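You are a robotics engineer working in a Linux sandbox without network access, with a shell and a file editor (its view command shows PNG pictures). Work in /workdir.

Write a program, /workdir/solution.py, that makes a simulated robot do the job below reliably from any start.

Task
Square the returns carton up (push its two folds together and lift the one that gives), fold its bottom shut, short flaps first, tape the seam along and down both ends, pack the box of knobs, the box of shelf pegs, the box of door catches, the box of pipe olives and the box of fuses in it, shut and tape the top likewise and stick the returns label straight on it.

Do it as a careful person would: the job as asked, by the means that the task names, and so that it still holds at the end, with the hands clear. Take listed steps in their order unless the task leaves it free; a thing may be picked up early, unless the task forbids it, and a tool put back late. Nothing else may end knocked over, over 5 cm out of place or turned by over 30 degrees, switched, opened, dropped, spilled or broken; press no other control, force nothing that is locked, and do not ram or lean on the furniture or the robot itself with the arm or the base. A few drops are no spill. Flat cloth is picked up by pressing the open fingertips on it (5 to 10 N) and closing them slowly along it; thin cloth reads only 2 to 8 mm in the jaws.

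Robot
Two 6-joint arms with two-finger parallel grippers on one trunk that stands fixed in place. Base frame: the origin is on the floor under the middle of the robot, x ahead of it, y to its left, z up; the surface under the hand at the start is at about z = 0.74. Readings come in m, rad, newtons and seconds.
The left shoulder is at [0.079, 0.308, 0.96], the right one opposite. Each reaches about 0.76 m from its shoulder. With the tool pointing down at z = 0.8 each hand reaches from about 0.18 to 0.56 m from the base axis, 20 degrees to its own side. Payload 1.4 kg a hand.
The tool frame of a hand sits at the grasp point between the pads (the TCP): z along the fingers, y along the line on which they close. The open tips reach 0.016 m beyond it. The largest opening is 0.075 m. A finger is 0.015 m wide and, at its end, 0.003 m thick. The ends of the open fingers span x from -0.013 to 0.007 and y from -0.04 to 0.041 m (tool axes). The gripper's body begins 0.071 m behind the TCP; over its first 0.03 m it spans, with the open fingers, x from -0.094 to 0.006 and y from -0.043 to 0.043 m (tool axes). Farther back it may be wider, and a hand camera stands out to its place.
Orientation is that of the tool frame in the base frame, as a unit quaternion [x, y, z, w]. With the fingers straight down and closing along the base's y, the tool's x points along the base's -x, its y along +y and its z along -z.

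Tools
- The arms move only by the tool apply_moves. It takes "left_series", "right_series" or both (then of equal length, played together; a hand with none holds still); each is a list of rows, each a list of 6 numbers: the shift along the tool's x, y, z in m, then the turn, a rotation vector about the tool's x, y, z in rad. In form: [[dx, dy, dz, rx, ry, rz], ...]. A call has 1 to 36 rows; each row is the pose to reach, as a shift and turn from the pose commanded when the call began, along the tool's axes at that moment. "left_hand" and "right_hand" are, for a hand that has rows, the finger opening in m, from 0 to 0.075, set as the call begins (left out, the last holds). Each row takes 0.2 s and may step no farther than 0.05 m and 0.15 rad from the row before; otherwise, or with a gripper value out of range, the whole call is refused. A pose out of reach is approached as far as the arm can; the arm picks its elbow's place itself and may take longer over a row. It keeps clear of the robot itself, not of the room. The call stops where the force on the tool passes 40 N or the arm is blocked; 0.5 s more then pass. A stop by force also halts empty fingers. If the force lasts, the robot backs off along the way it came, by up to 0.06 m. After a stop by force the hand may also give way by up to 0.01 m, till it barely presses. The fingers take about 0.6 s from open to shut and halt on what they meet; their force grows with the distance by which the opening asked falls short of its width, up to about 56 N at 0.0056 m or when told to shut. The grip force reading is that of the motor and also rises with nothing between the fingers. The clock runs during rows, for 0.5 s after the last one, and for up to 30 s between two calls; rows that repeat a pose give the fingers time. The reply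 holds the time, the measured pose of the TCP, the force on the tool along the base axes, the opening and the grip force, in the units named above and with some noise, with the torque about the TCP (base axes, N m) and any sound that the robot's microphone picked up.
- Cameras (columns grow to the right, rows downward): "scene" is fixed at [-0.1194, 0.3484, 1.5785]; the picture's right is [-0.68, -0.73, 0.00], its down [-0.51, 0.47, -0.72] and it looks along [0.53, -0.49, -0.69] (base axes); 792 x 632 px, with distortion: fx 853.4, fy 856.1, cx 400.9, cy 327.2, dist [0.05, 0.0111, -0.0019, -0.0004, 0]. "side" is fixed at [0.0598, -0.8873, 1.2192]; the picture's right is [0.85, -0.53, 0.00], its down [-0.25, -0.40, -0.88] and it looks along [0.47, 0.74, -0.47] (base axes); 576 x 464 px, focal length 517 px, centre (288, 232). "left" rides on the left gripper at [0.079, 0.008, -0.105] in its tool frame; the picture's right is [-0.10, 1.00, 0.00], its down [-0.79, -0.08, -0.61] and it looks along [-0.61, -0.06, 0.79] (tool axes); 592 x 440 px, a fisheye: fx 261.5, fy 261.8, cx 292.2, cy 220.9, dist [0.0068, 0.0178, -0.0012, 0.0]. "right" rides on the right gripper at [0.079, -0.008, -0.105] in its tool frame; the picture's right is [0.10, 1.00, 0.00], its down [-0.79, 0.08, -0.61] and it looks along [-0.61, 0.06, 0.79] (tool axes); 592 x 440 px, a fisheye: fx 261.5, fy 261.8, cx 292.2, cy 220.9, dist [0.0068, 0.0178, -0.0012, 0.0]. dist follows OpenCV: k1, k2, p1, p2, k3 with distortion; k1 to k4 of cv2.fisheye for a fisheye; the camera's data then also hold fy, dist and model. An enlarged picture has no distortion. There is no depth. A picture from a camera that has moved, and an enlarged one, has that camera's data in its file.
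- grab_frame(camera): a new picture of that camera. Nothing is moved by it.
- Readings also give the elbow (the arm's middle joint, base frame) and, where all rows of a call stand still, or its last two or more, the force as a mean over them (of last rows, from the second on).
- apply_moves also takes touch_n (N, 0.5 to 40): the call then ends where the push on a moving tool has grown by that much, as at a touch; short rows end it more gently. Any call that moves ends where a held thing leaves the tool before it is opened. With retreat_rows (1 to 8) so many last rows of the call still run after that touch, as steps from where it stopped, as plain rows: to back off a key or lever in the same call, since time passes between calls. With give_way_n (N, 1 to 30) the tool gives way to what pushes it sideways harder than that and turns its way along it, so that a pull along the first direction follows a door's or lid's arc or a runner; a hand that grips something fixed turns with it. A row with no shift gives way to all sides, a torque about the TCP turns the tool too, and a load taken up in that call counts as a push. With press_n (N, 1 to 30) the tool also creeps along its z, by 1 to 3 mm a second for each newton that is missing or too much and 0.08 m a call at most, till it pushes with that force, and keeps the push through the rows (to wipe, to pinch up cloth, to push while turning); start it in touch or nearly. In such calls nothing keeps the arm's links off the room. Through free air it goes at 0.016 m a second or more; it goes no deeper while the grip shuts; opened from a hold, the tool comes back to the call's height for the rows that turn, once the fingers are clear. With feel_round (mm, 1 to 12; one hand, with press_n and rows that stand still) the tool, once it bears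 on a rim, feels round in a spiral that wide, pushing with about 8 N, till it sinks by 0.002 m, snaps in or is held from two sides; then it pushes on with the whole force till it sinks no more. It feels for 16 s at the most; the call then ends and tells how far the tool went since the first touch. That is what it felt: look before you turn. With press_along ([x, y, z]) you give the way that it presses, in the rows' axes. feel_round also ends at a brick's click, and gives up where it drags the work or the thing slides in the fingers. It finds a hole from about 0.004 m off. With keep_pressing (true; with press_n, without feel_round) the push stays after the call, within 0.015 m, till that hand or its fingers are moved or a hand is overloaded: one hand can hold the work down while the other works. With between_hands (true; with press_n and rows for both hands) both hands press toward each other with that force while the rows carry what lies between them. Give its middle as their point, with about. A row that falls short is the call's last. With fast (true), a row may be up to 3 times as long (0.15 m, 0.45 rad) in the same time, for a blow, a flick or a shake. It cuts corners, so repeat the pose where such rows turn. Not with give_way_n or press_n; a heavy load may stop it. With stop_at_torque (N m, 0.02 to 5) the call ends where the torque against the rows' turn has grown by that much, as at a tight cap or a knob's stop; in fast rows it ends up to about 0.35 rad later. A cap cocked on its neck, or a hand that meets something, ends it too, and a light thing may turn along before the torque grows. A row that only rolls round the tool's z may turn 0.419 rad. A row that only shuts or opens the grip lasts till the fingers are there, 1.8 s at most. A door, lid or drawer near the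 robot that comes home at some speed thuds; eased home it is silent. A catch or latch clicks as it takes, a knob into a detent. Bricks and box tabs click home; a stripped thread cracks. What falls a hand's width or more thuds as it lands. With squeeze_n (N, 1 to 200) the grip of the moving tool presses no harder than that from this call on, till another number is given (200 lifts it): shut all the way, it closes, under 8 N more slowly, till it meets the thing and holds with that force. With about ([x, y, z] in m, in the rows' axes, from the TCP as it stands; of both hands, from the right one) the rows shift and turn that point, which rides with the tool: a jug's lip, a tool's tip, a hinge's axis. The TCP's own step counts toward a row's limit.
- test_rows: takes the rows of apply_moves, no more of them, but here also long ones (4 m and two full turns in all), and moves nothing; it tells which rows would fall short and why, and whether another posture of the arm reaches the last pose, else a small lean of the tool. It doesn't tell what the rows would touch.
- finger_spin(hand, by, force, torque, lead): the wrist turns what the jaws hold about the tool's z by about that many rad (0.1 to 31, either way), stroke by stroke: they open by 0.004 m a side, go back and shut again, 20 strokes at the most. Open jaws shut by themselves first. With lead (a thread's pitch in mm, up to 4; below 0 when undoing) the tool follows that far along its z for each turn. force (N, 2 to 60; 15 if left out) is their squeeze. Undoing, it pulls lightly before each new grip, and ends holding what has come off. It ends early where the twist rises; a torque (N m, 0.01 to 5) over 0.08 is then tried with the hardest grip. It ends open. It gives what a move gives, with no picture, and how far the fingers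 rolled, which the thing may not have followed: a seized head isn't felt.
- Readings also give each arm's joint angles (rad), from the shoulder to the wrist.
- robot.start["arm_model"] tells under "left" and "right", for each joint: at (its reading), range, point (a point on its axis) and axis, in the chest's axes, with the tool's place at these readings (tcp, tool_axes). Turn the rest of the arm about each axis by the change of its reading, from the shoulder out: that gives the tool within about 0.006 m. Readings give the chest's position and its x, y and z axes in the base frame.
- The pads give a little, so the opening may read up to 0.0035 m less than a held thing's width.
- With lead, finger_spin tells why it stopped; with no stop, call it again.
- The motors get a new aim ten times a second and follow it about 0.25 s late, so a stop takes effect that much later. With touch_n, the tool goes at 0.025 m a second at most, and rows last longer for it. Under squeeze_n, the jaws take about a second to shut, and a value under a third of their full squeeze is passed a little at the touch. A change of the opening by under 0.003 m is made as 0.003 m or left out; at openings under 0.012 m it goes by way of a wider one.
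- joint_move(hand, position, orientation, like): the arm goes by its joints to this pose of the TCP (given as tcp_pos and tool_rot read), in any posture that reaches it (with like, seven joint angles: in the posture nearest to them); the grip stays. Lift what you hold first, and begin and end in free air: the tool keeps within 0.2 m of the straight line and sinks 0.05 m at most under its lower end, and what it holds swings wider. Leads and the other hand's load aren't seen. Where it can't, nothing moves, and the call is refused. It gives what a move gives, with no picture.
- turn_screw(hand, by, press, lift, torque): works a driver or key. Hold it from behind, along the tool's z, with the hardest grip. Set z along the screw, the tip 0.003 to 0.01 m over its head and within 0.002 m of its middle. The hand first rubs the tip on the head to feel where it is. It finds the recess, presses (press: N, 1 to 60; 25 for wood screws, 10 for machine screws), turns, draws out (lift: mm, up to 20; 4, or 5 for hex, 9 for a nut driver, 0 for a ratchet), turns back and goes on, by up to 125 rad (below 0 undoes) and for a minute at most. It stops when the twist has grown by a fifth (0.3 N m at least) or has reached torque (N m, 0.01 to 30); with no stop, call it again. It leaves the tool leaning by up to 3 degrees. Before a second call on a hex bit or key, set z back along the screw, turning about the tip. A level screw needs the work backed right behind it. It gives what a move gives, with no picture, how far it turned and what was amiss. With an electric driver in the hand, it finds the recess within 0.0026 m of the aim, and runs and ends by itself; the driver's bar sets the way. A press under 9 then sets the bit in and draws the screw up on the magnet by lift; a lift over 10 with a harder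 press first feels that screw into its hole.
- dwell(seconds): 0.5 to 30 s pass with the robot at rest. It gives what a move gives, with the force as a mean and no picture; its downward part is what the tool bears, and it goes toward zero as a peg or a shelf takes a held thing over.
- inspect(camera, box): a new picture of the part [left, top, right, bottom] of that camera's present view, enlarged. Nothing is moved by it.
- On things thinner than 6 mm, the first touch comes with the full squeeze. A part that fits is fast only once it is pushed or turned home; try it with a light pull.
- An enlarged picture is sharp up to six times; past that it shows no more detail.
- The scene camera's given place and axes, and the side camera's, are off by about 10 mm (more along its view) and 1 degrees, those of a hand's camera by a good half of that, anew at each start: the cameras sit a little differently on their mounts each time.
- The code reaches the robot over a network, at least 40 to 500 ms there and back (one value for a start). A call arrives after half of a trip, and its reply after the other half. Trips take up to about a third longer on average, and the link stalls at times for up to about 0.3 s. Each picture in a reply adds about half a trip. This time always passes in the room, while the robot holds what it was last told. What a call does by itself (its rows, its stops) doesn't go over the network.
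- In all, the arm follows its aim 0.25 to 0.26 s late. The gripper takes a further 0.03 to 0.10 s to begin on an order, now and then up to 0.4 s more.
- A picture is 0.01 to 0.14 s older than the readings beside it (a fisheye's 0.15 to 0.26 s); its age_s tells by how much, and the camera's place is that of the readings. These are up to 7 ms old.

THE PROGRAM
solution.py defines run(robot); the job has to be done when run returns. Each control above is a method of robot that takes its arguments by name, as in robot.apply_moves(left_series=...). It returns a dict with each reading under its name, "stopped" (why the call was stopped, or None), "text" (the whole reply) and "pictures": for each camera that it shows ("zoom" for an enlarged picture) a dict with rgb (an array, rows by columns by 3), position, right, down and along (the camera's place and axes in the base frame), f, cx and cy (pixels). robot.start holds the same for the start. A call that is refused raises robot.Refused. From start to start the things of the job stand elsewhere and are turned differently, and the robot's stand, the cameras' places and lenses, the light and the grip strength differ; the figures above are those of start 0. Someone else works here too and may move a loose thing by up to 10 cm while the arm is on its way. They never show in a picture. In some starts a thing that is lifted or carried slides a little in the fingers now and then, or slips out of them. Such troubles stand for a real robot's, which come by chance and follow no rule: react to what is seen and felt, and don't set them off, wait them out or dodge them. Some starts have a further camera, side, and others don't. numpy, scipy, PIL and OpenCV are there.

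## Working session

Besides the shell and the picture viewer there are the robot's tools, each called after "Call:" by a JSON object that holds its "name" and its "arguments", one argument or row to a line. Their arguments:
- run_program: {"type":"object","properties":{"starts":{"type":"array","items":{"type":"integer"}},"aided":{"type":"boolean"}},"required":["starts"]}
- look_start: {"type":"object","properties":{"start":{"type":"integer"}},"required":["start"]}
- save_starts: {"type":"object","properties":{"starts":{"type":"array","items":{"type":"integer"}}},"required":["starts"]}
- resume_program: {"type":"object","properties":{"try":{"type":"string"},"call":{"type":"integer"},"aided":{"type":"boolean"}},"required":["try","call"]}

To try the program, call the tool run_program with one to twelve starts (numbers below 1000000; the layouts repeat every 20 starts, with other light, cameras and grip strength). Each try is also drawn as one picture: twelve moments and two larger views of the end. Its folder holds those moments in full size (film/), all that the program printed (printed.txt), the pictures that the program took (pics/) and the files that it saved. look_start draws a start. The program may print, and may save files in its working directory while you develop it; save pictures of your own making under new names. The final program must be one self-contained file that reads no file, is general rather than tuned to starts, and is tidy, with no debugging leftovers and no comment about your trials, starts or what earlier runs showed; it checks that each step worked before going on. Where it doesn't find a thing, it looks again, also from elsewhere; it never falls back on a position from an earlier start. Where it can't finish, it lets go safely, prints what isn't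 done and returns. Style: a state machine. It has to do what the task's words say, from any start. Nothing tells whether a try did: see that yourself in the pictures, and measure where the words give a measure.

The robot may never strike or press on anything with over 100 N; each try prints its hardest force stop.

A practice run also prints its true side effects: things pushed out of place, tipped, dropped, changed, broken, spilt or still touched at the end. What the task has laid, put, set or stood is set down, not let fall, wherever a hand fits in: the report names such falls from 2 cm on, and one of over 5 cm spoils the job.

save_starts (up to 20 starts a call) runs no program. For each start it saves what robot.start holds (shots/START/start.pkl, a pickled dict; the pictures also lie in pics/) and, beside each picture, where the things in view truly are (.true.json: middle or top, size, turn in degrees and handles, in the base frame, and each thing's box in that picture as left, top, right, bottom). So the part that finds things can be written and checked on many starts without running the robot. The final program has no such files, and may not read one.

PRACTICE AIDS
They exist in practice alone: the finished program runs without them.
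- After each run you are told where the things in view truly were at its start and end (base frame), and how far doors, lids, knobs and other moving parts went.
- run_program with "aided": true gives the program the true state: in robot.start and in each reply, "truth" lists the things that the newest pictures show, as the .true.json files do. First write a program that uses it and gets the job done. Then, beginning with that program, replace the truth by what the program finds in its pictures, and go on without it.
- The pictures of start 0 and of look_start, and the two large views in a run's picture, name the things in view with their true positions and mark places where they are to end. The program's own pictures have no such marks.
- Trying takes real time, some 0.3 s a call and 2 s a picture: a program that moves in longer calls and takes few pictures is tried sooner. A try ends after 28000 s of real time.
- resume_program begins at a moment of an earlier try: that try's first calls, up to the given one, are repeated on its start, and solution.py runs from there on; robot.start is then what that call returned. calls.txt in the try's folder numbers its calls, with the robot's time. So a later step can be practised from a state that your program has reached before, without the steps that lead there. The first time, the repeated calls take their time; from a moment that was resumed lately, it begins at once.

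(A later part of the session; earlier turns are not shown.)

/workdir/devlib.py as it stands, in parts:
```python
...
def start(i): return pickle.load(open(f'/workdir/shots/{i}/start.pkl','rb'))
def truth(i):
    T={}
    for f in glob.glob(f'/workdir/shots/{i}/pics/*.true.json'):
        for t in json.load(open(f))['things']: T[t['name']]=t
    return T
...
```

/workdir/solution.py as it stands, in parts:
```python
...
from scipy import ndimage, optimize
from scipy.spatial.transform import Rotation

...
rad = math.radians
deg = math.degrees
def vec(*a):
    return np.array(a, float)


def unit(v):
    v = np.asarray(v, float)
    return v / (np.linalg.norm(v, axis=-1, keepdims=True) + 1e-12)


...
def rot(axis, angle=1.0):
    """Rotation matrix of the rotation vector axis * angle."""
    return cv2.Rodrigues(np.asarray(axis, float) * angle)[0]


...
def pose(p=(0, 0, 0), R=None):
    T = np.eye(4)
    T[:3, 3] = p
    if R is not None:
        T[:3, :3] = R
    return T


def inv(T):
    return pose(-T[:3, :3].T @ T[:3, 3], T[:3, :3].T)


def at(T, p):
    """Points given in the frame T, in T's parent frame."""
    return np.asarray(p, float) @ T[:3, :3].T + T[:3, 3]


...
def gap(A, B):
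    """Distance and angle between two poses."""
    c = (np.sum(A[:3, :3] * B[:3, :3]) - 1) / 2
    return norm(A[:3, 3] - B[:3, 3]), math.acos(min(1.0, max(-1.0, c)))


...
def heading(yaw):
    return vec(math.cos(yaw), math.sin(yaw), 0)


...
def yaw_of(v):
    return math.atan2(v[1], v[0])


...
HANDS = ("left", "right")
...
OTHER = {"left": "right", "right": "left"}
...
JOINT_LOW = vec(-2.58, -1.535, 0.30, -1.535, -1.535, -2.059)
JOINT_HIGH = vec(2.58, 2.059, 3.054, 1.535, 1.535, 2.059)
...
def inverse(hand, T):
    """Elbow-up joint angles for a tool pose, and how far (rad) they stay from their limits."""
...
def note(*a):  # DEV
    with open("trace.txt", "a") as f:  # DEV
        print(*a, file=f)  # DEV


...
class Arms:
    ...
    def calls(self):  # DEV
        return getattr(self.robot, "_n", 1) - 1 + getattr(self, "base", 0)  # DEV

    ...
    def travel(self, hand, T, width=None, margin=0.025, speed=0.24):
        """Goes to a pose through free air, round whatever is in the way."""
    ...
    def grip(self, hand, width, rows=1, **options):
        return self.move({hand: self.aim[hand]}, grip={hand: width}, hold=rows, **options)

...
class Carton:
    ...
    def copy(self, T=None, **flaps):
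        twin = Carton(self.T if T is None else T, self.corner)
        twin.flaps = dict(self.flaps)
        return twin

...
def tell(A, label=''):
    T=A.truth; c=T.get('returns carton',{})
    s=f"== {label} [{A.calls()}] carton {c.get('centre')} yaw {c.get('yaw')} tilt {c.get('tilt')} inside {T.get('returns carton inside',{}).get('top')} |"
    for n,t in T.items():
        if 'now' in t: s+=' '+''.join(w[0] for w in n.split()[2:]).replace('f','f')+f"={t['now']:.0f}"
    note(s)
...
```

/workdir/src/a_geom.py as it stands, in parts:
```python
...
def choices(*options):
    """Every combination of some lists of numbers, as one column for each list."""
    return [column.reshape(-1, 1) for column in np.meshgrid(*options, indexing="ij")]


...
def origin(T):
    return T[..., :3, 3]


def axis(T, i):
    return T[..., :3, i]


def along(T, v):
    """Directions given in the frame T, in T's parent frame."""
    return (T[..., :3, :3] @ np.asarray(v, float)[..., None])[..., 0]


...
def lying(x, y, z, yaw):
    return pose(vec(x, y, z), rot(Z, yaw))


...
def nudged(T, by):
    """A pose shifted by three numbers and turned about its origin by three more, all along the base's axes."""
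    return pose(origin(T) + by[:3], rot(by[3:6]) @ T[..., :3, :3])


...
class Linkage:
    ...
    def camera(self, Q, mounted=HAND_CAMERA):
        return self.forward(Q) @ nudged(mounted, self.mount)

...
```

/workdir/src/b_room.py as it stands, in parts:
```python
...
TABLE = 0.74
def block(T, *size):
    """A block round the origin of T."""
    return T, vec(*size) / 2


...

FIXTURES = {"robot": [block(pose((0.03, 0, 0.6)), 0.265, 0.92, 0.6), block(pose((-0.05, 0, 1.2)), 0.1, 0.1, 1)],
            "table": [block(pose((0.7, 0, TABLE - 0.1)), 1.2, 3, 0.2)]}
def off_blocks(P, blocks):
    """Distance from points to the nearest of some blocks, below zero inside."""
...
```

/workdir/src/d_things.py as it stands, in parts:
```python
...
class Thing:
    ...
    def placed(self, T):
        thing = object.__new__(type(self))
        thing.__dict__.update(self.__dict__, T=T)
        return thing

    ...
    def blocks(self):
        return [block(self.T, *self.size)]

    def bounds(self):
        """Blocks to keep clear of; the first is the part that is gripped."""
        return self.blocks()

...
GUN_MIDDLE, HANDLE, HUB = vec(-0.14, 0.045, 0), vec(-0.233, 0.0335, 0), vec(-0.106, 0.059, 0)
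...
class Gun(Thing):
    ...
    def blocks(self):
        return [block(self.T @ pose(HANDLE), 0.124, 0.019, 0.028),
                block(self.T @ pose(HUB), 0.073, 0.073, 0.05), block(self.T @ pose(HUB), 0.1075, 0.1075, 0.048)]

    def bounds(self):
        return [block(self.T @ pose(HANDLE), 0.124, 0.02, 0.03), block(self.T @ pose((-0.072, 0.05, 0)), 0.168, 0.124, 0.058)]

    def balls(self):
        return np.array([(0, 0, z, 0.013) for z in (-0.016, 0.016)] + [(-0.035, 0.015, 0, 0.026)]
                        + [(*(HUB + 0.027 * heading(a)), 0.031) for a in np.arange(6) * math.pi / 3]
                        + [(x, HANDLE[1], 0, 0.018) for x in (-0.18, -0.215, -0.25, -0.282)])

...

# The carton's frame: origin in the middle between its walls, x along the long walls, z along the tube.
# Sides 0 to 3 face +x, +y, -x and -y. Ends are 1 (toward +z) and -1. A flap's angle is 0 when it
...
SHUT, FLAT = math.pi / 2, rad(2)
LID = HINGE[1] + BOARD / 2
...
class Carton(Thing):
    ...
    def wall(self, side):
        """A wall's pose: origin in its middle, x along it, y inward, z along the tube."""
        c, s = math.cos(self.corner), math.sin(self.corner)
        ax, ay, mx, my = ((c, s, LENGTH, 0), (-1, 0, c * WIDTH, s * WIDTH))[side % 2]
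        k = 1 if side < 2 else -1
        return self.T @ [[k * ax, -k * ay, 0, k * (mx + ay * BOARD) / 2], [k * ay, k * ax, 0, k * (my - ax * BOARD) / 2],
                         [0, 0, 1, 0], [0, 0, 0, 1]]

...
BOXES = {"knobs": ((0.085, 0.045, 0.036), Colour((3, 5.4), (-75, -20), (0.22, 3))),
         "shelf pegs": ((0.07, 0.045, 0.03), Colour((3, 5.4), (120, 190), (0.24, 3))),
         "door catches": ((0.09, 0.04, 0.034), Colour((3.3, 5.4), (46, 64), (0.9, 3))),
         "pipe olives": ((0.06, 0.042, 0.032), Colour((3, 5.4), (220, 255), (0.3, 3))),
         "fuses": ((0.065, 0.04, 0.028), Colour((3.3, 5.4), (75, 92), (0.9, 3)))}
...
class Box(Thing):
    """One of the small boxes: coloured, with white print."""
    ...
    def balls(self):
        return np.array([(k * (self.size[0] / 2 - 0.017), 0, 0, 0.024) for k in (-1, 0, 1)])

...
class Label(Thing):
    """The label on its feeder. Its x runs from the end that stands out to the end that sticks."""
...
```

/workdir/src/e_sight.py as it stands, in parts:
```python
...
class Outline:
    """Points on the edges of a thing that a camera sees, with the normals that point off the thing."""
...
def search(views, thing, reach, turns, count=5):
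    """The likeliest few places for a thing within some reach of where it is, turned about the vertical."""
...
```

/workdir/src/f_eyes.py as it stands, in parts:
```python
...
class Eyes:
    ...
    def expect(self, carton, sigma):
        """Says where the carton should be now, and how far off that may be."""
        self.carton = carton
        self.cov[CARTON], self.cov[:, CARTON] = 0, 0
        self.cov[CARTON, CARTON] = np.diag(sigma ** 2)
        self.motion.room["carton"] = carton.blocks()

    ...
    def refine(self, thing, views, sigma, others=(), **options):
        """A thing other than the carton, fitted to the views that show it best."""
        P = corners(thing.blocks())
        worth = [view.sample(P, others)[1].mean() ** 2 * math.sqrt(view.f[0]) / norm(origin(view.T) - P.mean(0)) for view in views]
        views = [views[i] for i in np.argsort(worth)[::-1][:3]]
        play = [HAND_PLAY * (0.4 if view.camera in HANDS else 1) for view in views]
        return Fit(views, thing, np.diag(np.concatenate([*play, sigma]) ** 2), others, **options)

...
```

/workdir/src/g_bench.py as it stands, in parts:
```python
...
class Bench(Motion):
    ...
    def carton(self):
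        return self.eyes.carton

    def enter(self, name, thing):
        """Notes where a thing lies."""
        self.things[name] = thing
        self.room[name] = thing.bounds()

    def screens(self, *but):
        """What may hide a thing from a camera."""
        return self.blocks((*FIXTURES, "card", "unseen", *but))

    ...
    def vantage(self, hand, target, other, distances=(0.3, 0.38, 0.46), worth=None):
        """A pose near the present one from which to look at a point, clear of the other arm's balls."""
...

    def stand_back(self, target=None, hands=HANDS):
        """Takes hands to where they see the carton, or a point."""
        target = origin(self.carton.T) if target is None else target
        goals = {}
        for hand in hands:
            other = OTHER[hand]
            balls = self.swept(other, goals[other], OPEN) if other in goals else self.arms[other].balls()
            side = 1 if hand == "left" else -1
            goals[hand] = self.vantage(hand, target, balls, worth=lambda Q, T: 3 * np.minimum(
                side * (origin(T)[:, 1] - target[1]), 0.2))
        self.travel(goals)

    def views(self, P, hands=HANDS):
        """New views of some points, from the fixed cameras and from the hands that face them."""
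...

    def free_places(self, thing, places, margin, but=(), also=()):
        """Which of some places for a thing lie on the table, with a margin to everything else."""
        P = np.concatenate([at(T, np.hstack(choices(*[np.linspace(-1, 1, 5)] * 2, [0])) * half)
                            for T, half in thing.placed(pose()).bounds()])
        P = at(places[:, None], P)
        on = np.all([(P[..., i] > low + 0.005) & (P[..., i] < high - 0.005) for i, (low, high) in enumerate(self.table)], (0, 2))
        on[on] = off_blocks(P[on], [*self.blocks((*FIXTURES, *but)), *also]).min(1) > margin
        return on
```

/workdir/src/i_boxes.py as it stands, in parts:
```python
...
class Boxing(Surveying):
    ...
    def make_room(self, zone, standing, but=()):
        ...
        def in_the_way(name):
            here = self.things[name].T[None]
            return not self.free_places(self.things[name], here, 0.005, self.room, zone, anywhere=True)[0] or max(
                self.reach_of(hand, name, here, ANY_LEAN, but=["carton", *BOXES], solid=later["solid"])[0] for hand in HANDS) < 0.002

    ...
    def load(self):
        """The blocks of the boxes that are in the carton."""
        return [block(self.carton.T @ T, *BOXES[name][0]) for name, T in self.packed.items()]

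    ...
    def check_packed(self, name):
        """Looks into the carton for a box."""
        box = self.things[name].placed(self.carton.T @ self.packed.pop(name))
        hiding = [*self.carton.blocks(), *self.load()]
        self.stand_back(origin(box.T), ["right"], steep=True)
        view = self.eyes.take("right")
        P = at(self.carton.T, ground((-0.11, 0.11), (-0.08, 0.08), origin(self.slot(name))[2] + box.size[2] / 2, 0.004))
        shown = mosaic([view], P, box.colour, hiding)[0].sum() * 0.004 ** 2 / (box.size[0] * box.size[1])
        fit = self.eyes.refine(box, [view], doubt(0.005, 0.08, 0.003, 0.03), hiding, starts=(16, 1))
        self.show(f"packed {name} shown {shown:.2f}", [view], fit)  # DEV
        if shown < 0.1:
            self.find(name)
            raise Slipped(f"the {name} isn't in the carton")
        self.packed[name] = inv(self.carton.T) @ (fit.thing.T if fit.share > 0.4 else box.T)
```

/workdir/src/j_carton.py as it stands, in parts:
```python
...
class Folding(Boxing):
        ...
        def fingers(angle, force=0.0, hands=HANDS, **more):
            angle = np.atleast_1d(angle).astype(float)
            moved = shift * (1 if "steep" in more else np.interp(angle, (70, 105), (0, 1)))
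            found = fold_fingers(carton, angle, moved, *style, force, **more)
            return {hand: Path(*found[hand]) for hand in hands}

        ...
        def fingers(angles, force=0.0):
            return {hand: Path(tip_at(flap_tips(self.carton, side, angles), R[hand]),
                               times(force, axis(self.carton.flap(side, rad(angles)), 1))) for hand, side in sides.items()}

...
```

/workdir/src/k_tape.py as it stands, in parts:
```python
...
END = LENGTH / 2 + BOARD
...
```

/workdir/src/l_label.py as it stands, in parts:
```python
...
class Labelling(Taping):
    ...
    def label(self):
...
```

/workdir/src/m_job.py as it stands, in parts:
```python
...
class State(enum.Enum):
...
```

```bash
DOWN_THE_END = 0.052


def handle_grip(place, lean, side):
    """The tool in the gun's frame, leaning toward the roller; its camera is on the roller's side, or (-1) not."""
    return pose(vec(place, HANDLE[1], -0.002), axes(vec(np.sin(lean), 0, -np.cos(lean)), x=times(side, X)))


WORKING_GRIP = handle_grip(-0.19, rad(22), 1)


def gun_at(carton, x, z, tilt):
    """The gun with its roller at a place in the plane of the seam, its handle raised by some angle (degrees)."""
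    ahead = vec(np.cos(rad(tilt)), 0, -np.sin(rad(tilt)))
    side = vec(np.sin(rad(tilt)), 0, np.cos(rad(tilt)))
    return carton.T @ pose(vec(x, 0, z), columns(ahead, side, np.cross(ahead, side)))


def gun_way(first, last):
    """Places and tilts of the gun: up the first end, along the top and down the other end, for the cut."""
    x = vec(END + ROLLER, END + ROLLER, 0.075, 0, ROLLER - END, -END - ROLLER, -END - ROLLER)
    z = vec(LID - DOWN_THE_END, LID, LID + ROLLER, LID + ROLLER, LID + ROLLER, LID - DOWN_THE_END, LID - DOWN_THE_END)
    return x, z, vec(first, first, first - 20, (first + last) / 2 - 10, last + 10, last, 60)


class Taping(Folding):
    def rate_handle(self, guns, grips):
        """How well the right hand can come down on the lying gun."""
        return self.rate("right", chained(hovering(guns @ grips, 0.07), guns @ grips), 0.06, ("table", GUN), touched=self.room["table"])

    def shift_gun(self, places, worth):
        """Takes the lying gun, in whatever grip serves, to the best of some places."""
        lean, side = choices(rad([-22, -10, 0, 10, 22]), (1, -1))
        grips = handle_grip(-0.195, lean, side)
        picks = self.rate_handle(self.things[GUN].T, grips)
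        score = np.array([np.minimum(pick, self.rate_handle(places[:, None], grip)) for pick, grip in zip(picks, grips)])
        score = np.where(score > 0.003, np.minimum(score, 0.015) + worth + 1, -1)
        i, j = np.unravel_index(best(score.ravel(), "shift the gun"), score.shape)
        note("  gun to", origin(places[j]).round(3), deg(yaw_of(axis(places[j], 0))).round(), deg(lean[i]), side[i])  # DEV
        self.pick("right", GUN, grips[i, 0], 0.06)
        self.put("right", places[j], 0.06)

    def gun_places(self, reach, turns):
        """Free places for the gun round the one where it was found, and how far they are from that."""
        line = np.linspace(-reach, reach, 11)
        dx, dy, turn = choices(line, line, turns)
        middle = self.gun_home @ pose(GUN_MIDDLE)
        places = (shifted(middle, vec(dx, dy, 0)) @ pose(R=rot(Z, turn)) @ pose(-GUN_MIDDLE))[:, 0]
        zone = [block(self.site, LENGTH + 0.3, WIDTH + 0.15, 0.3)] if reach > 0.03 else []
        free = self.free_places(self.things[GUN], places, 0.015, [GUN], zone, part=1)
        return places[free], (np.hypot(dx, dy) + 0.08 * np.abs(turn))[free, 0]

    def resting_places(self):
        """Places where the gun can be taken and laid down in the working grip."""
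        places, far = self.gun_places(0.12, rad(np.arange(0, 101, 10)))
        room = self.rate_handle(places[:, None], WORKING_GRIP)
        return places[room > 0.008], (np.minimum(room, 0.018) - 0.1 * far)[room > 0.008]

    def take_gun(self):
        if self.rate_handle(self.things[GUN].T, WORKING_GRIP)[0] < 0.005:
            self.shift_gun(*self.resting_places())
        self.pick("right", GUN, WORKING_GRIP, 0.06)

    def lay_gun(self):
        places, worth = self.resting_places()
        self.put("right", places[best(worth + 1, "lay the gun down")], 0.06)

    def stow_gun(self):
        """Puts the gun back as it was found."""
        for _ in range(3):
            distance, angle = gap(self.things[GUN].T @ pose(GUN_MIDDLE), self.gun_home @ pose(GUN_MIDDLE))
            if distance < 0.02 and angle < rad(12):
                return
            places, far = self.gun_places(0.012, rad([-8, -4, 0, 4, 8]))
            self.shift_gun(places, -0.3 * far)
        raise Trouble("the gun isn't back in its place")

    def plan_taping(self, carton):
        """The gun's tilts at the two ends, and the left hand's holds across the seam and beside it."""
        shut, right, left = carton.folded(range(4), SHUT), self.arms["right"], self.arms["left"]
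        balls = Gun().balls()
        held = np.column_stack([at(inv(WORKING_GRIP), balls[:, :3]), balls[:, 3]])
        first, last = choices((95, 100, 105, 110), (15, 20, 25, 30, 35))
        poses = gun_at(carton, *(np.broadcast_to(v, (len(first), 1, 7))[:, 0] for v in gun_way(first, last))) @ WORKING_GRIP
        room = self.rate("right", poses, 0.02, ["carton", GUN], touched=shut.blocks(), held=held)
        k = int(np.argmax(np.minimum(room, 0.012) - 0.0002 * (np.abs(first - 105) + np.abs(last - 25))[:, 0]))
        middles, radii = right.linkage.balls(right.linkage.inverse(poses[k])[0], 0.02, held)

        def hold(poses, width, force, stages, cost, **exempt):
            other = middles[stages].reshape(-1, 3), np.tile(radii, len(middles[stages]))
            wrench = np.append(-force * Z, NOWHERE)
            room = np.minimum(self.rate("left", chained(raised(poses, 0.07), poses), width, ["carton", GUN], other=other, **exempt),
                              self.rate("left", poses, width, list(self.room), wrench=wrench))
            lead = gap(left.linkage.forward(left.bearing(poses[:, 0], wrench)[1]), poses[:, 0])[0]
            room = np.minimum(room, 0.5 * (0.105 - lead))
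            i = int(np.argmax(np.minimum(room, 0.015) - 0.05 * lead - cost[:, 0]))
            return room[i], inv(carton.T) @ poses[i, 0]

        x, lean, tip, turn, face = choices((-0.01, -0.03, -0.05, -0.07), rad(np.arange(0, 46, 5)), rad([-8, 0, 8]), rad([-15, 0, 15]), (0, math.pi))
        across = hold(carton.T @ tip_at(vec(x, 0, LID), rot(X, tip) @ aimed(turn, lean, face)), OPEN, 18, slice(3),
                      0.05 * np.abs(x + 0.03) + 0.02 * np.abs(tip) + 0.015 * np.abs(turn), gripped=shut.blocks())
        x, y, yaw, lean, roll = choices((-0.05, -0.025, 0, 0.025), (0.066, -0.066), rad(np.arange(-160, 21, 20)),
                                        rad(np.arange(10, 51, 10)), rad(np.arange(-180, 180, 30)))
        beside = hold(tip_at(at(carton.T, vec(x, y, LID)), aimed(yaw, lean, roll)), 0, 14, slice(2, None),
                      0.05 * np.abs(x + 0.025), touched=shut.blocks())
        note("  taping", first[k], last[k], room[k].round(3), across[0].round(3), origin(across[1]).round(3), axis(across[1], 2).round(2), beside[0].round(3), origin(beside[1]).round(3), axis(beside[1], 2).round(2))  # DEV
        return min(room[k], across[0], beside[0]), (first[k, 0], last[k, 0]), across[1], beside[1]

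    def hold_flaps(self, hold):
        """Presses both long flaps down with the open left hand, then narrows it to the seam."""
        self.travel({"left": raised(self.carton.T @ hold, 0.085)}, {"left": OPEN}, margin=0.015)
        self.confirm_carton(["left"])
        T = self.carton.T @ hold
        self.move({"left": raised(T, 0.07)})
        self.settle("left")
        self.move({"left": Path(raised(T, vec(0.045, 0.02, 0)), times(vec(2, 10, 18), -Z))}, speed=0.06)
        self.move({"left": Path(T, -15 * Z)}, grip={"left": 0.03}, hold=3)
        self.eyes.expect(self.carton.folded(range(4), SHUT), carton_doubt(0.005, 0.04, 0.03))
        if self.off_course("left")[2] > 0.015:
            raise Trouble("the flaps haven't gone down")

    def gauge_gun(self):
        """Looks at the gun in the hand, for where its roller is."""
        name, grip, width = self.holding["right"]
        tool = self.arms["right"].now
        gun = self.things[GUN].placed(tool @ inv(grip))
        views = self.views(corners(gun.bounds()))
        for view in views:
            view.screen = view.screen[:-len(self.arms["right"].held)]
        fit = self.eyes.refine(HeldGun(gun, tool), views, vec(0.003, 0.001, 0.003, 0.01, 0.05, 0.01), self.screens(), starts=(30, 4, 1))
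        self.show("gauge", views, fit)  # DEV
        note("  roller in hand off by", (1000 * at(inv(gun.T), origin(fit.thing.T))).round(1))  # DEV
        if fit.share > 0.4:
            self.holding["right"] = name, inv(fit.thing.T) @ tool, width

    def tape(self):
        """One strip: up the first end, along the seam, down the other end, and the cut."""
        if "right" not in self.holding:
            self.watch()
            self.centre()
            self.take_gun()
        score, (first, last), across, beside = self.plan_taping(self.carton)
        best(np.array([score + 0.004]), "tape the carton where it stands")
        arm = self.arms["right"]

        def roller():
            p = at(inv(self.carton.T) @ arm.now @ inv(self.holding["right"][1]), NOWHERE)
            note("    roller", (1000 * p).round(), self.heard)  # DEV
            return p

        def draw(x, z, tilt, push=NOWHERE, speed=0.04, **options):
            grip = self.holding["right"][1]
            poses = gun_at(self.carton, np.atleast_1d(x), z, np.asarray(tilt, float)) @ grip
            self.move({"right": Path(poses, along(self.carton.T, push), origin(inv(grip)))}, speed, 0.45, **options)
            self.check_hold("right")

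        xs, zs, tilts = gun_way(first, last)
        self.approach("right", gun_at(self.carton, xs[:3] + vec(0.035, 0, 0), zs[:3], tilts[:3]) @ WORKING_GRIP, margin=0.018)
        self.hold_flaps(across)
        self.gauge_gun()
        self.watch()
        draw(xs[0] + 0.012, zs[0], first)
        self.settle("right")
        draw(xs[0] - 0.006, zs[0], first)
        x, self.heard = roller()[0], []
        draw(x, zs[0], first, -5 * X, speed=0.08, hold=1)
        draw(x, LID - 0.012, first, -5 * X, hold=1)
        roller()  # DEV
        draw(x, roller()[2], first, speed=0.08)
        draw(vec(x + 0.004, x, END - 0.012), vec(LID, LID + 0.026, LID + 0.022), first - vec(0, 5, 10), speed=0.06)
        self.settle("right")
        draw(END - 0.012, zs[2] - 0.006, first - 10)
        z = roller()[2]
        draw(END - 0.012, z, first - 10, vec(-1, 0, -8), speed=0.08, hold=1)
        draw(xs[2], z, tilts[2], vec(-2, 0, -8))
        roller()  # DEV
        self.shift_hold(beside)
        draw(xs[3:5], z, tilts[3:5], vec(-2, 0, -7), speed=0.05, hold=1)
        draw(roller()[0], z, tilts[4], speed=0.08)
        self.eyes.loosen(carton_doubt(0.003, 0.02))
        self.watch(["left"])
        draw(vec(-END, xs[5] - 0.012, xs[5] - 0.01), vec(z + 0.008, z, LID - 0.012), last, speed=0.06)
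        self.settle("right")
        draw(xs[5] + 0.006, LID - 0.012, last)
        x = roller()[0]
        draw(x, LID - 0.012, last, 5 * X, speed=0.08, hold=1)
        draw(x, zs[5], last, 5 * X, hold=1)
        roller()  # DEV
        self.cut(lambda tilt, force: draw(roller()[0], zs[5], tilt, force * X, speed=0.05))
        draw(vec(x, x - 0.03, x - 0.035), vec(zs[5], zs[5], LID + 0.04), 55, speed=0.08)
        self.lift_left()
        self.stand_back(hands=["left"])
        self.lay_gun()

    def lift_left(self):
        T = self.arms["left"].now
        self.move({"left": chained(T, raised(T, 0.055))}, speed=0.12)

    def shift_hold(self, beside):
        """Takes the left hand off the seam and presses the carton down beside it."""
        self.lift_left()
        self.travel({"left": raised(self.carton.T @ beside, 0.035)}, {"left": 0}, margin=0.012)
        self.eyes.loosen(carton_doubt(0.003, 0.02, flaps=dict.fromkeys(LONG, 0.06)))
        self.watch(["left"])
        T = self.carton.T @ beside
        self.move({"left": Path(chained(raised(T, 0.02), T, T), times(vec(0, 0, 14), -Z))}, speed=0.08)

    def cut(self, tilt_to):
        """Tilts the gun against the end till its blade is heard to part the tape."""
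        self.heard = []
        for tilt, force in ((45, 4), (56, 5), (66, 6), (75, 6)):
            tilt_to(tilt, force)
            if "snap" in self.heard:
                return

    def taped_shares(self):
        """How much of the seam, and of its way down each end, shows tape."""
        carton, shares = self.carton, []
        down = LID - np.arange(0.006, 0.036, 0.003)
        for part, hand, normal in ((vec(np.arange(0.006 - END, END - 0.005, 0.004), 0, LID), "right", Z),
                                   (vec(END, 0, down), "right", X), (vec(-END, 0, down), "left", -X)):
            P = at(carton.T, part[:, None] + times(vec(-0.012, 0.012, -0.05, 0.05), Y) + 0.002 * normal)
            middle, facing = P.mean((0, 1)), along(carton.T, normal)
            self.travel({hand: self.vantage(hand, middle, self.arms[OTHER[hand]].balls(), (0.22, 0.28, 0.36), lambda Q, T: (
                8 * np.minimum(unit(origin(T @ HAND_CAMERA) - middle) @ facing, 0.7)))})
            tones, seen = self.eyes.take(hand).sample(P, carton.blocks())
            strength = norm(tones[..., 1:])
            more = strength[:, :2].mean(1) - np.median(strength[:, 2:][seen[:, 2:]]) if seen[:, 2:].any() else 0
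            shares.append(np.mean((more > 0.18)[seen[:, :2].all(1)]) if seen[:, :2].all(1).any() else 0.0)
            note("  tape", "".join("?" if not s else str(int(np.clip(10 * m, 0, 9))) for m, s in zip(more + 0 * strength[:, 0], seen[:, :2].all(1))))  # DEV
        return shares

    def check_tape(self):
        self.eyes.loosen(carton_doubt(0.006, 0.05, flaps=dict.fromkeys(LONG, 0.04)))
        self.watch()
        seam, *ends = self.taped_shares()
        note("  taped", np.round([seam, *ends], 2))  # DEV
        return seam > 0.9 and min(ends) > 0.6 and self.least(LONG) > 80
E
cat > src/l_label.py <<'E'


# ----------------------------------------------------------------------------
# The label. The left hand carries it by its free end, the right fingertip presses it on.
# ----------------------------------------------------------------------------
LABEL_BITE = vec(-0.04, 0, 0)


def label_grip(pitch, skew, face, droop=0.0):
    """The tool in the label's frame with the jaws above and below its free end, the whole tipped by droop."""
    R = rot(Y, droop) @ rot(Z, skew) @ axes(vec(np.cos(pitch), 0, -np.sin(pitch)), y=times(face, Z))
    return tip_at(LABEL_BITE, R)


class Labelling(Taping):
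    def label_place(self, side):
        return self.carton.T @ pose(vec(0, 0.044 * side, LID + 0.001))

    def plan_label(self):
        """The left hand's grip on the label, the long flap that it goes on, and the right hand's tool axes."""
        pitch, skew, face, side = choices(rad([12, 16, 20, 25]), rad(np.arange(-30, 31, 10)), (1, -1), (1, -1))
        taking = self.things[LABEL].T @ label_grip(pitch, skew, face)
        laying = raised(self.label_place(side) @ label_grip(pitch, skew, face, rad([-5, 15])), vec(0.08, 0.006))
        room = np.minimum(self.rate("left", chained(backed(taking, 0.045), taking, raised(taking, 0.1)), 0.03, [LABEL],
                                    touched=self.room[LABEL][1:]),
                          self.rate("left", chained(laying, backed(laying[:, 1:], 0.05)), 0.012, ["carton"], touched=self.carton.blocks()))
        cost = 0.01 * np.abs(pitch - rad(15)) + 0.012 * np.abs(skew)
        k = best(np.where(room > -0.002, np.minimum(room, 0.008) - cost[:, 0] + 0.1, -1), "carry the label")
        yaw, lean, roll = choices(rad(np.arange(-60, 140, 20)), rad(np.arange(10, 51, 10)), rad(np.arange(-180, 180, 30)))
        dabs = tip_at(at(self.label_place(side[k, 0]), vec((0.036, 0.036, -0.04), 0, (0, 0.04, 0))), aimed(yaw, lean, roll))
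        room = np.minimum(*(self.rate("right", poses, 0, ["carton"], touched=self.carton.blocks(), other=other) for poses, other in (
            (dabs[:, :2], self.swept("left", laying[k, 1:], 0.012)), (dabs[:, 2:], None))))
        i = best(np.minimum(room, 0.012) - 0.006 * lean[:, 0] + 0.008, "press the label on")
        note("  label", deg(pitch[k]), deg(skew[k]), face[k], side[k], deg(yaw[i]), deg(lean[i]), deg(roll[i]))  # DEV
        return (pitch[k, 0], skew[k, 0], face[k, 0]), side[k, 0], dabs[i, 0, :3, :3]

    def peel_label(self, style):
        def taking():
            return self.things[LABEL].T @ label_grip(*style)

        self.approach("left", chained(backed(taking(), 0.05), taking()), 0.03, margin=0.015)
        if not self.confirm(LABEL, "left"):
            raise Moved("the label's feeder has moved")
        label, T = self.things[LABEL], taking()
        self.move({"left": shifted(T, -0.03 * axis(label.T, 0))})
        self.settle("left")
        self.move({"left": T}, speed=0.05)
        self.settle("left")
        self.grip({"left": 0}, squeeze_n=30)
        self.move({"left": shifted(T, along(label.T, vec((-0.005, -0.015, -0.03, -0.04), 0, (0.02, 0.045, 0.08, 0.12))))}, speed=0.05)
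        self.room[LABEL] = self.room[LABEL][1:]
        self.arms["left"].take(0.0, NOWHERE, np.array([(*at(inv(label_grip(*style)), (x, 0, -0.015)), 0.04) for x in (-0.01, 0.03)]))
        self.label_in_hand = style

    def dab(self, R, place, x):
        """Presses the right fingertip on the label at some places along it, without wiping."""
        for T in tip_at(at(place, vec(x, 0, 0)), R):
            self.move({"right": Path(chained(raised(T, 0.015), T, T, T, raised(T, 0.015)), times(vec(0, 0, 6, 0, 0), -Z))}, speed=0.07)

    def label(self):
        self.watch()
        style, side, R = self.plan_label()
        self.peel_label(style)

        def laying(height, droop):
            return raised(self.label_place(side) @ label_grip(*style, rad(droop)), height)

        self.approach("left", chained(laying(0.08, -5), laying(0.006, 15)), margin=0.015)
        self.eyes.loosen(carton_doubt(0.003, 0.015))
        self.watch()
        place = self.label_place(side)
        self.move({"left": laying(0.06, -5)})
        self.settle("left", within=0.001)
        self.move({"left": laying(vec(0.04, 0.022, 0.006), vec(-5, 3, 15))}, speed=0.04)
        self.arms["left"].let_go()
        far = tip_at(at(place, (0.036, 0, 0)), R)
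        self.travel({"right": raised(far, 0.04)}, {"right": 0}, margin=0.012)
        self.move({"right": Path(chained(far, far), times(vec(0, 6), -Z))}, speed=0.06)
        self.grip({"left": 0.012})
        self.label_in_hand = None
        away = -axis(place, 0)
        self.move({"left": shifted(laying(0.012, 10), 0.045 * away)}, speed=0.03)
        self.move({"left": shifted(laying(0.08, 5), 0.08 * away), "right": chained(far, raised(far, 0.015))})
        self.approach("right", raised(tip_at(at(place, vec((0, -0.04), 0, 0)), R), 0.015), margin=0.01)
        self.dab(R, place, (0, -0.04))
        self.move({"right": raised(self.arms["right"].goal, 0.05)})
        self.stand_back()
        self.check_label(side)

    def check_label(self, side):
        self.eyes.loosen(carton_doubt(0.004, 0.03))
        self.watch()
        fit = self.eyes.refine(Label().placed(self.label_place(side)), self.views_seen, doubt(0.01, 0.15), starts=(40, 4, 1))
        self.show("label", self.views_seen, fit)  # DEV
        off = inv(self.label_place(side)) @ fit.thing.T
        note("  label off", origin(off).round(3), deg(yaw_of(axis(off, 0))).round(1))  # DEV
        if fit.share < 0.4:
            raise Trouble("the label isn't seen on the carton")
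        if abs(yaw_of(axis(off, 0))) > rad(10):
            print("The label lies askew.")
E
cat > src/m_job.py <<'E'


# ----------------------------------------------------------------------------
# The job.
# ----------------------------------------------------------------------------
class State(enum.Enum):
    SURVEY = "find the things"
    CLEAR = "make room for the carton"
    SQUARE = "square the carton up"
    STAND = "stand it on end"
    BOTTOM_SHORT = "fold the bottom's short flaps"
    BOTTOM_LONG = "fold the bottom's long flaps"
    BOTTOM_TAPE = "tape the bottom"
    TURN = "turn the carton over"
    PACK = "pack the boxes"
    TOP_SHORT = "fold the top's short flaps"
    TOP_LONG = "fold the top's long flaps"
    TOP_TAPE = "tape the top"
    STOW = "put the tape gun back"
    LABEL = "stick the label on"
    DONE = "done"


STATES = list(State)
TRIES = 5


class Job(Labelling):
    """Each state's step returns the state to go to, or None for the next one. A step that meets trouble is
    backed out of and tried again from what is seen then."""

    def __init__(self, robot):
        super().__init__(robot)
        self.state = State.SURVEY
        self.tries = dict.fromkeys(State, 0)
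        self.packed = {}
        self.label_in_hand = None

    def steps(self):
        return {State.SURVEY: self.survey, State.CLEAR: self.clear, State.SQUARE: self.square, State.STAND: self.stand,
                State.BOTTOM_SHORT: self.fold_short, State.BOTTOM_LONG: self.fold_long, State.BOTTOM_TAPE: self.seal,
                State.TURN: self.turn, State.PACK: self.pack_next,
                State.TOP_SHORT: self.fold_short, State.TOP_LONG: self.fold_long, State.TOP_TAPE: self.seal,
                State.STOW: self.stow_gun, State.LABEL: self.label}

    def run(self):
        while self.state is not State.DONE:
            if self.checkpoint(): return  # DEV
            try:
                self.state = self.steps()[self.state]() or STATES[STATES.index(self.state) + 1]
            except (Trouble, self.robot.Refused) as trouble:
                print(f"While trying to {self.state.value}: {trouble}.")
                note("!!! TROUBLE", self.state.name, trouble)  # DEV
                self.tries[self.state] += 1
                self.recover()
                if self.tries[self.state] >= TRIES:
                    return print("Not done:", "; ".join(state.value for state in STATES[STATES.index(self.state):-1]) + ".")
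        self.checkpoint()  # DEV
        print("The carton is packed, taped and labelled.")

    def clear(self):
        self.choose_site()
        self.make_room(self.keep_out(), standing_carton(self.site))

    def seal(self):
        self.tape()
        if not self.check_tape():
            raise Trouble("the tape has gaps")

    def turn(self):
        self.turn_over()
        if not self.on_end():
            raise Trouble("the carton isn't upright")

    def pack_next(self):
        waiting = [name for name in BOXES if name not in self.packed]
        if waiting:
            self.centre()
            self.pack(waiting[0])
            return State.PACK

    def recover(self):
        """Takes the load off both hands, sets down what they hold, stands back and looks."""
        for step in (self.ease_off, self.set_down, self.look_again):
            try:
                step()
            except (Trouble, self.robot.Refused) as trouble:
                note("!!! in recovery", step.__name__, trouble)  # DEV
                print(f"While backing off: {trouble}.")

    def ease_off(self):
        self.move({hand: arm.now for hand, arm in self.arms.items()})
        empty = [hand for hand in HANDS if hand not in self.holding and not (hand == "left" and self.label_in_hand)]
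        self.grip({hand: max(self.arms[hand].width, 0.03) for hand in empty if self.arms[hand].width > 0.0009} or {"left": self.arms["left"].width})
        for hand, arm in self.arms.items():
            if gaps_of(arm.balls(), self.blocks()) < 0.02:
                ways = chained(backed(arm.now, 0.05), hovering(arm.now, 0.06), raised(arm.now, 0.06))[:, None]
                self.move({hand: ways[np.argmax(self.rate(hand, ways, arm.width, held=arm.held))]})

    def set_down(self):
        for hand, (name, grip, width) in list(self.holding.items()):
            if self.arms[hand].width < width - 0.008:
                del self.holding[hand]
                self.arms[hand].let_go()
                self.things[name] = self.things[name].placed(level(self.arms[hand].now @ inv(grip), origin(self.things[name].T)[2]))
                self.find(name)
            else:
                self.put(hand, self.things[name].T, width + 0.024)

    def look_again(self):
        if self.state is not State.SURVEY:
            self.eyes.loosen(carton_doubt(0.008, 0.06, 0.04, dict.fromkeys(range(4), 0.1)))
            self.stand_back()
            self.watch()


def run(robot):
    Job(robot).run()
E
```

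```text
(no output)
```

```bash
cd /workdir && python3 - <<'E'
import re
def sub(f,a,b):
    s=open(f).read(); assert a in s,(f,a); open(f,'w').write(s.replace(a,b,1))
sub('src/d_things.py','''# The carton's frame: origin''','''class HeldGun(Gun):
    """The gun in the fingers. It is moved along its own axes, and turned about the grip."""

    def __init__(self, tool, grip):
        super().__init__()
        self.T, self.pivot = tool @ inv(grip), pose(origin(grip))

    def moved(self, by):
        return self.placed(self.T @ nudged(self.pivot, by) @ inv(self.pivot))


# The carton's frame: origin''')
sub('src/k_tape.py','''        gun = self.things[GUN].placed(tool @ inv(grip))
''','''        gun = HeldGun(tool, grip)
''')
sub('src/k_tape.py','self.eyes.refine(HeldGun(gun, tool), views','self.eyes.refine(gun, views')
sub('src/g_bench.py','''    def free_places(self, thing, places, margin, but=(), also=()):
        """Which of some places for a thing lie on the table, with a margin to everything else."""
        P = np.concatenate([at(T, np.hstack(choices(*[np.linspace(-1, 1, 5)] * 2, [0])) * half)
                            for T, half in thing.placed(pose()).bounds()])
        P = at(places[:, None], P)
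        on = np.all([(P[..., i] > low + 0.005) & (P[..., i] < high - 0.005) for i, (low, high) in enumerate(self.table)], (0, 2))
        on[on] = off_blocks(P[on], [*self.blocks((*FIXTURES, *but)), *also]).min(1) > margin
        return on
''','''    def free_places(self, thing, places, margin, but=(), also=()):
        """At which of some places a thing stands on the table, with a margin to everything else."""
        P = at(places[:, None], spread(thing.placed(pose()).bounds()))
        foot = P[:, -25:]
        on = np.all([(foot[..., i] > low + 0.005) & (foot[..., i] < high - 0.005) for i, (low, high) in enumerate(self.table)], (0, 2))
        on[on] = off_blocks(P[on], [*self.blocks((*FIXTURES, *but)), *also]).min(1) > margin
        return on
''')
sub('src/b_room.py','''FIXTURES = {''','''def spread(blocks):
    """Twenty-five points across the middle of each block."""
    return np.concatenate([at(T, np.hstack(choices(*[np.linspace(-1, 1, 5)] * 2, [0])) * half) for T, half in blocks])


FIXTURES = {''')
sub('src/k_tape.py',', zone, part=1)',', zone)')
sub('src/i_boxes.py','''            here = self.things[name].T[None]
            return not self.free_places(self.things[name], here, 0.005, self.room, zone, anywhere=True)[0] or max(
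''','''            here = self.things[name].T[None]
            return off_blocks(spread(self.room[name]), zone).min() < 0.004 or max(
''')
sub('src/g_bench.py','''    def stand_back(self, target=None, hands=HANDS):
        """Takes hands to where they see the carton, or a point."""
        target = origin(self.carton.T) if target is None else target
        goals = {}
''','''    def face(self, hand, point, normal, least):
        """Takes a hand's camera in front of a surface, near enough to its normal (a cosine) if it can."""
        self.travel({hand: self.vantage(hand, point, self.arms[OTHER[hand]].balls(), (0.22, 0.28, 0.36), lambda Q, T: (
            10 * np.minimum(unit(origin(T @ HAND_CAMERA) - point) @ normal, least)))})

    def stand_back(self, hands=HANDS):
        """Takes hands to where they see the carton."""
        target, goals = origin(self.carton.T), {}
''')
sub('src/i_boxes.py','self.stand_back(origin(box.T), ["right"], steep=True)','self.face("right", origin(box.T), Z, 0.97)')
sub('src/k_tape.py','''            middle, facing = P.mean((0, 1)), along(carton.T, normal)
            self.travel({hand: self.vantage(hand, middle, self.arms[OTHER[hand]].balls(), (0.22, 0.28, 0.36), lambda Q, T: (
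                8 * np.minimum(unit(origin(T @ HAND_CAMERA) - middle) @ facing, 0.7)))})
''','''            self.face(hand, P.mean((0, 1)), along(carton.T, normal), 0.7)
''')
sub('src/k_tape.py','self.stand_back(hands=["left"])','self.stand_back(["left"])')
E
cat > src/z_dev.py <<'E'


# ---- development only -------------------------------------------------------
np.set_printoptions(suppress=True, linewidth=200)
def dev_start():
    m = re.search(r"start(\d+)", os.getcwd()); return int(m.group(1)) if m else -1
def plain(o):
    if isinstance(o, enum.Enum): return ("@enum", o.name)
    if isinstance(o, dict): return ("@dict", [(plain(k), plain(v)) for k, v in o.items()])
    if isinstance(o, (list, tuple)): return ("@list" if isinstance(o, list) else "@tuple", [plain(v) for v in o])
    if globals().get(type(o).__name__) is type(o) and type(o).__name__ != "Rotation":
        return ("@obj", type(o).__name__, {k: plain(v) for k, v in o.__dict__.items() if k not in ("robot", "motion", "tone", "rgb", "views_seen", "reply", "last", "truth") and not (k == "arms" and isinstance(o, Eyes))})
    return o
def unplain(o):
    if not isinstance(o, tuple): return o
    if o[0] == "@enum": return State[o[1]]
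    if o[0] == "@dict": return {unplain(k): unplain(v) for k, v in o[1]}
    if o[0] == "@obj":
        x = object.__new__(globals()[o[1]]); x.__dict__.update({k: unplain(v) for k, v in o[2].items()}); return x
    return (list if o[0] == "@list" else tuple)(unplain(v) for v in o[1])
def dev_truth(self):
    T = getattr(self.eyes, "truth", {})
    c = T.get("returns carton")
    if not c: return ""
    return f" TRUE {c['centre']} yaw {c['yaw']} tilt {c['tilt']} " + " ".join("".join(w[0] for w in n.split()[2:]) + f"={t['now']:.0f}" for n, t in T.items() if "now" in t and "carton" in n and abs(t["now"]) > 3)
def show(self, label, views, fit):
    if fit is None: return note(f"  see {label}: nothing")
    t = fit.thing
    s = f"  see {label} [{self.calls()}] {'+'.join(v.camera[:2] for v in views)} share {fit.share:.2f} n {fit.count} " + "/".join(f"{(m > 0.3).mean():.2f}" if len(m) else "-" for m in fit.met)
    if isinstance(t, Carton):
        s += f" p {origin(t.T).round(3)} wall {origin(t.wall(3)).round(3)} yaw {deg(yaw_of(axis(t.T, 0))):.1f} up {axis(t.T, 2)[2]:.2f} corner {deg(t.corner):.0f} flaps {[round(deg(t.flaps[1, k])) for k in range(4)]}" + ("" if label in ("learn", "flat") else dev_truth(self))
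    else:
        s += f" p {at(t.T, GUN_MIDDLE if isinstance(t, Gun) else NOWHERE).round(3)} yaw {deg(yaw_of(axis(t.T, 0))):.1f}"
        for n, k in getattr(self.eyes, "truth", {}).items():
            if n.split()[-1] in label.split() and "carton" not in n: s += f" TRUE {k.get('centre')} {k.get('yaw')} {k.get('tilt')}"
    note(s)
    os.makedirs("see", exist_ok=True)
    name = f"see/{self.calls():04d}_{len(os.listdir('see')):03d}_{label.split(' shown')[0].replace(' ', '_')}"
    shown = [v for v in views if True][-4:] if len(views) != len(fit.cameras) else views
    ims = []
    for v in views[:16]:
        match = [T for T in fit.cameras if gap(T, v.T)[0] < 0.06 and gap(T, v.T)[1] < 0.25]
        if not match: continue
        T0, v.T = v.T, min(match, key=lambda T: gap(T, v.T)[0] + gap(T, v.T)[1])
        im = v.rgb.copy(); O = Outline(v, t, self.screens("carton") if isinstance(t, Carton) else (), spacing=6)
        for p, k in zip(O.uv, O.met()): cv2.circle(im, tuple((p * 16).astype(int)), 18, (0, 255, 0) if k > 0.3 else (255, 0, 255), -1, cv2.LINE_AA, 4)
        v.T = T0
        ims.append(cv2.resize(im, (528, 420), interpolation=cv2.INTER_AREA))
    if ims: cv2.imwrite(name + ".jpg", np.hstack(ims[:4])[:, :, ::-1])
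    if len(views) <= 4:
        with open(name + ".pkl", "wb") as f:
            pickle.dump({"job": plain(self), "views": plain(views), "fit": plain(t), "images": [cv2.imencode(".jpg", v.rgb, [cv2.IMWRITE_JPEG_QUALITY, 97, cv2.IMWRITE_JPEG_SAMPLING_FACTOR, cv2.IMWRITE_JPEG_SAMPLING_FACTOR_444])[1] for v in views]}, f)
def checkpoint(self):
    t = getattr(self, "reply", self.robot.start)["time_s"]
    note(f"=== {self.state.name} call {self.calls()} t={t:.1f} real {time.time() - T_REAL:.0f}")
    with open(f"cp_{self.calls():04d}_{self.state.name}.pkl", "wb") as f: pickle.dump({"t": t, "call": self.calls(), "job": plain(self)}, f)
    return self.state.name in STOP
Job.show, Job.checkpoint = show, checkpoint
T_REAL = time.time()
def revive(data, robot):
    job = unplain(data); job.robot = robot; job.eyes.motion, job.eyes.arms = job, job.arms
    return job
def run(robot):
    import traceback
    robot.no_side = dev_start() // 20 % 2 == 1 and NO_SIDE
    job = None
    if robot.start["time_s"] > 0:
        for f in sorted(glob.glob(f"/workdir/runs/*_start{dev_start()}/cp_*.pkl"))[::-1]:
            d = pickle.load(open(f, "rb"))
            if abs(d["t"] - robot.start["time_s"]) < 0.051:
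                job = revive(d["job"], robot); job.base = d["call"]; job.tries = dict.fromkeys(State, 0); note("resumed", f); break
        assert job, "no checkpoint"
    else: job = Job(robot)
    try: (EXPERIMENT or Job.run)(job)
    except Exception: note("!!! CRASH", traceback.format_exc()); raise
STOP, NO_SIDE, EXPERIMENT = (), True, None
E
cat > mk.sh <<'E'
#!/bin/bash
# mk.sh ['python lines to append']  -> solution.py = library + dev helpers + settings
cd /workdir; cat src/*.py > solution.py; printf '%s\n' "$@" >> solution.py; python3 -m py_compile solution.py
E
cat > mock.py <<'E'
"""Planning dry run with fake vision: python3 mock.py START... (uses src/)"""
import sys,os,glob,time,traceback
sys.path.insert(0,'/workdir')
import devlib as D
exec(''.join(open(f).read() for f in sorted(glob.glob('/workdir/src/*.py'))))
EDGE=[0.31,0.365,0.355,0.26,0.23,0.23,0.335,0.28,0.32,0.30,0.22,0.17,0.33,0.20,0.345,0.225,0.27,0.29,0.34,0.32]
class Refused(Exception): pass
class Robot:
    Refused=Refused
    def __init__(s,i): s.start=D.start(i);s._n=1;s.t=0;s.pics=0
    def dwell(s,seconds): s.t+=seconds
    def apply_moves(s,**k):
        n=max(len(k.get(h+'_series',[])) for h in HANDS);assert 0<n<=36;s._n+=1;s.t+=0.2*n+0.8
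        for h in HANDS:
            if h+'_hand' in k:
                w=k[h+'_hand'];assert 0<=w<=0.075;s.job.arms[h].width=w if w>0 else s.job.between
        return {'stopped':None,'time_s':s.t}
class Mock(Job):
    between=0.0004
    def read(s,r):
        s.reply=r
        for a in s.arms.values():
            a.joints=a.meant
            spare=np.minimum(a.meant-JOINT_LOW,JOINT_HIGH-a.meant).min()
            if spare<0.0: note('!!! limit',a.hand,a.meant.round(2))
        s.heard+=['snap']
        return r
    def move(s,paths,*a,**k):
        for h,p in paths.items():
            P=p.poses if isinstance(p,Path) else np.reshape(p,(-1,4,4));m=s.arms[h].linkage.inverse(P)[1].min()
            if m<0.0: note('!!! REACH',h,round(m,2),traceback.extract_stack()[-2].name,traceback.extract_stack()[-2].lineno)
        return Job.move(s,paths,*a,**k)
    def trace(s,*a): pass
    def show(s,*a): pass
    def checkpoint(s):
        note(f'=== {s.state.name} t={s.robot.t:.0f} calls {s.robot._n} pics {s.robot.pics} cpu {time.time()-s.t0:.0f}');return s.state.name in STOP
    def survey(s):
        T=D.truth(s.i);c=T['returns carton'];R=rot(Z,rad(c['yaw']))@rot(X,SHUT)
        s.eyes.expect(Carton(pose(vec(*c['centre'][:2],0.7436)+R@heading(FLAT)*0.085,R),FLAT),np.zeros(15))
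        s.table=(EDGE[s.i],0.9),(-0.78,0.3)
        s.room['card']=[block(lying(EDGE[s.i]+0.45,-0.28,TABLE,0)@pose(R=rot(Y,rad(12)))@pose((0.1,0,0.16)),0.2,0.46,0.36)]
        for n in BOXES:
            t=T['box of '+n];s.enter(n,Box(n).placed(lying(*t['centre'],rad(t['yaw']))))
        t=T['returns label'];s.enter(LABEL,Label().placed(lying(*t['centre'],rad(t['yaw']+90))))
        s.enter(GUN,Gun().placed(GUNS[s.i]));s.gun_home=GUNS[s.i];s.robot.t+=45;s.robot.pics+=18
    def watch(s,hands=HANDS,shapes=None): s.robot.pics+=3
    def confirm(s,n,h): s.robot.pics+=3;return True
    def pick(s,hand,name,grip,*a):
        s.between=abs(axis(grip,1)@(s.things[name].size*(1,1,0)));Job.pick(s,hand,name,grip,*a);s.between=0.0004
    def pinch(s,h): s.between=0.003;Job.pinch(s,h);s.between=0.0004
    def check_packed(s,n): s.face('right',origin(s.carton.T@s.packed[n]),Z,0.97);s.robot.pics+=1
    def gauge_gun(s): s.robot.pics+=3
    def check_tape(s):
        for h,p,n in(('right',vec(0,0,LID),Z),('right',vec(END,0,0.03),X),('left',vec(-END,0,0.03),-X)): s.face(h,at(s.carton.T,p),along(s.carton.T,n),0.7)
        return True
    def check_label(s,side): pass
GUNS=pickle.load(open('/workdir/tmp/guns.pkl','rb'))
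TRIES=1
if __name__=='__main__':
    STOP=os.environ.get('STOP','').split()
    for i in map(int,sys.argv[1:]):
        os.makedirs(f'/workdir/tmp/mock/{i}',exist_ok=True);os.chdir(f'/workdir/tmp/mock/{i}');os.system('rm -f trace.txt')
        r=Robot(i);j=Mock(r);r.job=j;j.i=i;j.t0=time.time();print(i,end=' ');j.run();sys.stdout.flush()
E
cat tmp/v3.py | head -30; cat tmp/g.py | head -20
```

```text
from v2 import *
import v0
for s in (25,47):
    E,V,T,C=replay(s)
    g=E.locate(Gun(pose((0,0,TABLE+GUN_HEIGHT))),V[::4],(0.2,0.9),(-0.85,-0.3))
    class G2(Gun):
        d=np.array([0.12,0.02,0.03,-0.235,0.0335,0.072,0.052,0.108,0.048,0])
        def moved(s,by): t=Thing.moved(s,by);t.d=s.d+by[6:];return t
        def blocks(s):
            d=s.d;return [block(s.T@pose((d[3],d[4],d[9])),*d[:3]),block(s.T@pose(HUB),d[5],d[5],d[6]),block(s.T@pose(HUB),d[7],d[7],d[8])]
    V=[v for v in V if v.camera=='right' and len(Outline(v,g).uv)>50 and norm(origin(v.T)-at(g.T,HUB))<0.4][:8]
    k=Outline.slopes
    def slopes(o,ch):
        cam,J=k(o,ch);g_=-cam[:,:3];B=o.thing.blocks();Ts=np.array([T for T,_ in B])[o.part];H=np.array([h for _,h in B])
        for j in range(10):
            e=np.zeros(16);e[6+j]=1e-5;H2=np.array([h for _,h in o.thing.moved(e).blocks()])
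            J[:,6+j]+=dot(along(Ts,o.local*(H2/H-1)[o.part]/1e-5),g_)
        return cam,J
    Outline.slopes=slopes
    f=Fit(V,G2(g.T),np.diag(np.concatenate([HAND_PLAY*0.7]*len(V)+[doubt(0.003,0.03,1e-4,1e-4),[0.003]*10])**2),starts=(10,4,1));Outline.slopes=k
    print(len(V),f.share,f.thing.d*1000,[np.mean(np.concatenate(f.met)[f.part==p]>0.3).round(2) for p in range(3)])
    ims=[]
    for v,Tc in zip(V[:4],f.cameras):
        im=draw(v,[f.thing],Tc);u=v.project(at(g.T,(-0.14,0.04,0))).astype(int);im=np.pad(im,((100,100),(100,100),(0,0)))[u[1]:u[1]+200,u[0]:u[0]+200];ims.append(cv2.resize(im,None,fx=2,fy=2,interpolation=cv2.INTER_CUBIC))
    for n,P in (('hub',HUB+(0.026,0,0.026)),('roll',HUB+(0.046,0,0.024)),('handle',HANDLE_MIDDLE+(0,0,0.015))):
        t=np.array([v.sample(at(g.T,P)[None])[0][0] for v in V]);print(n,t[:,0].round(1),deg(np.arctan2(t[:,2],t[:,1])).round(),np.hypot(t[:,1],t[:,2]).round(2))
sheet(ims,4)
import sys; sys.path.insert(0,'/workdir')
from devlib import *
ims=[]
for i in range(20):
    s=start(i);best=None
    for k,c in s['pictures'].items():
        im=ortho(c,0.785,0.15,0.8,-0.88,-0.38,0.002)
        f=im.astype(float);red=((f[...,0]>1.9*f[...,1])&(f[...,0]>90)).sum()
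        if best is None or red>best[0]: best=(red,im,k)
    im=grid(best[1],0.8,-0.38,0.002);cv2.putText(im,f'{i} {best[2]}',(60,320),0,0.6,(255,255,0),2);ims.append(im)
ims+=[np.zeros_like(ims[0])]
cv2.imwrite('/workdir/tmp/a.png',cv2.resize(np.vstack([np.hstack(ims[r*7:r*7+7]) for r in range(3)]),None,fx=0.85,fy=0.85,interpolation=cv2.INTER_AREA)[:,:,::-1])
```

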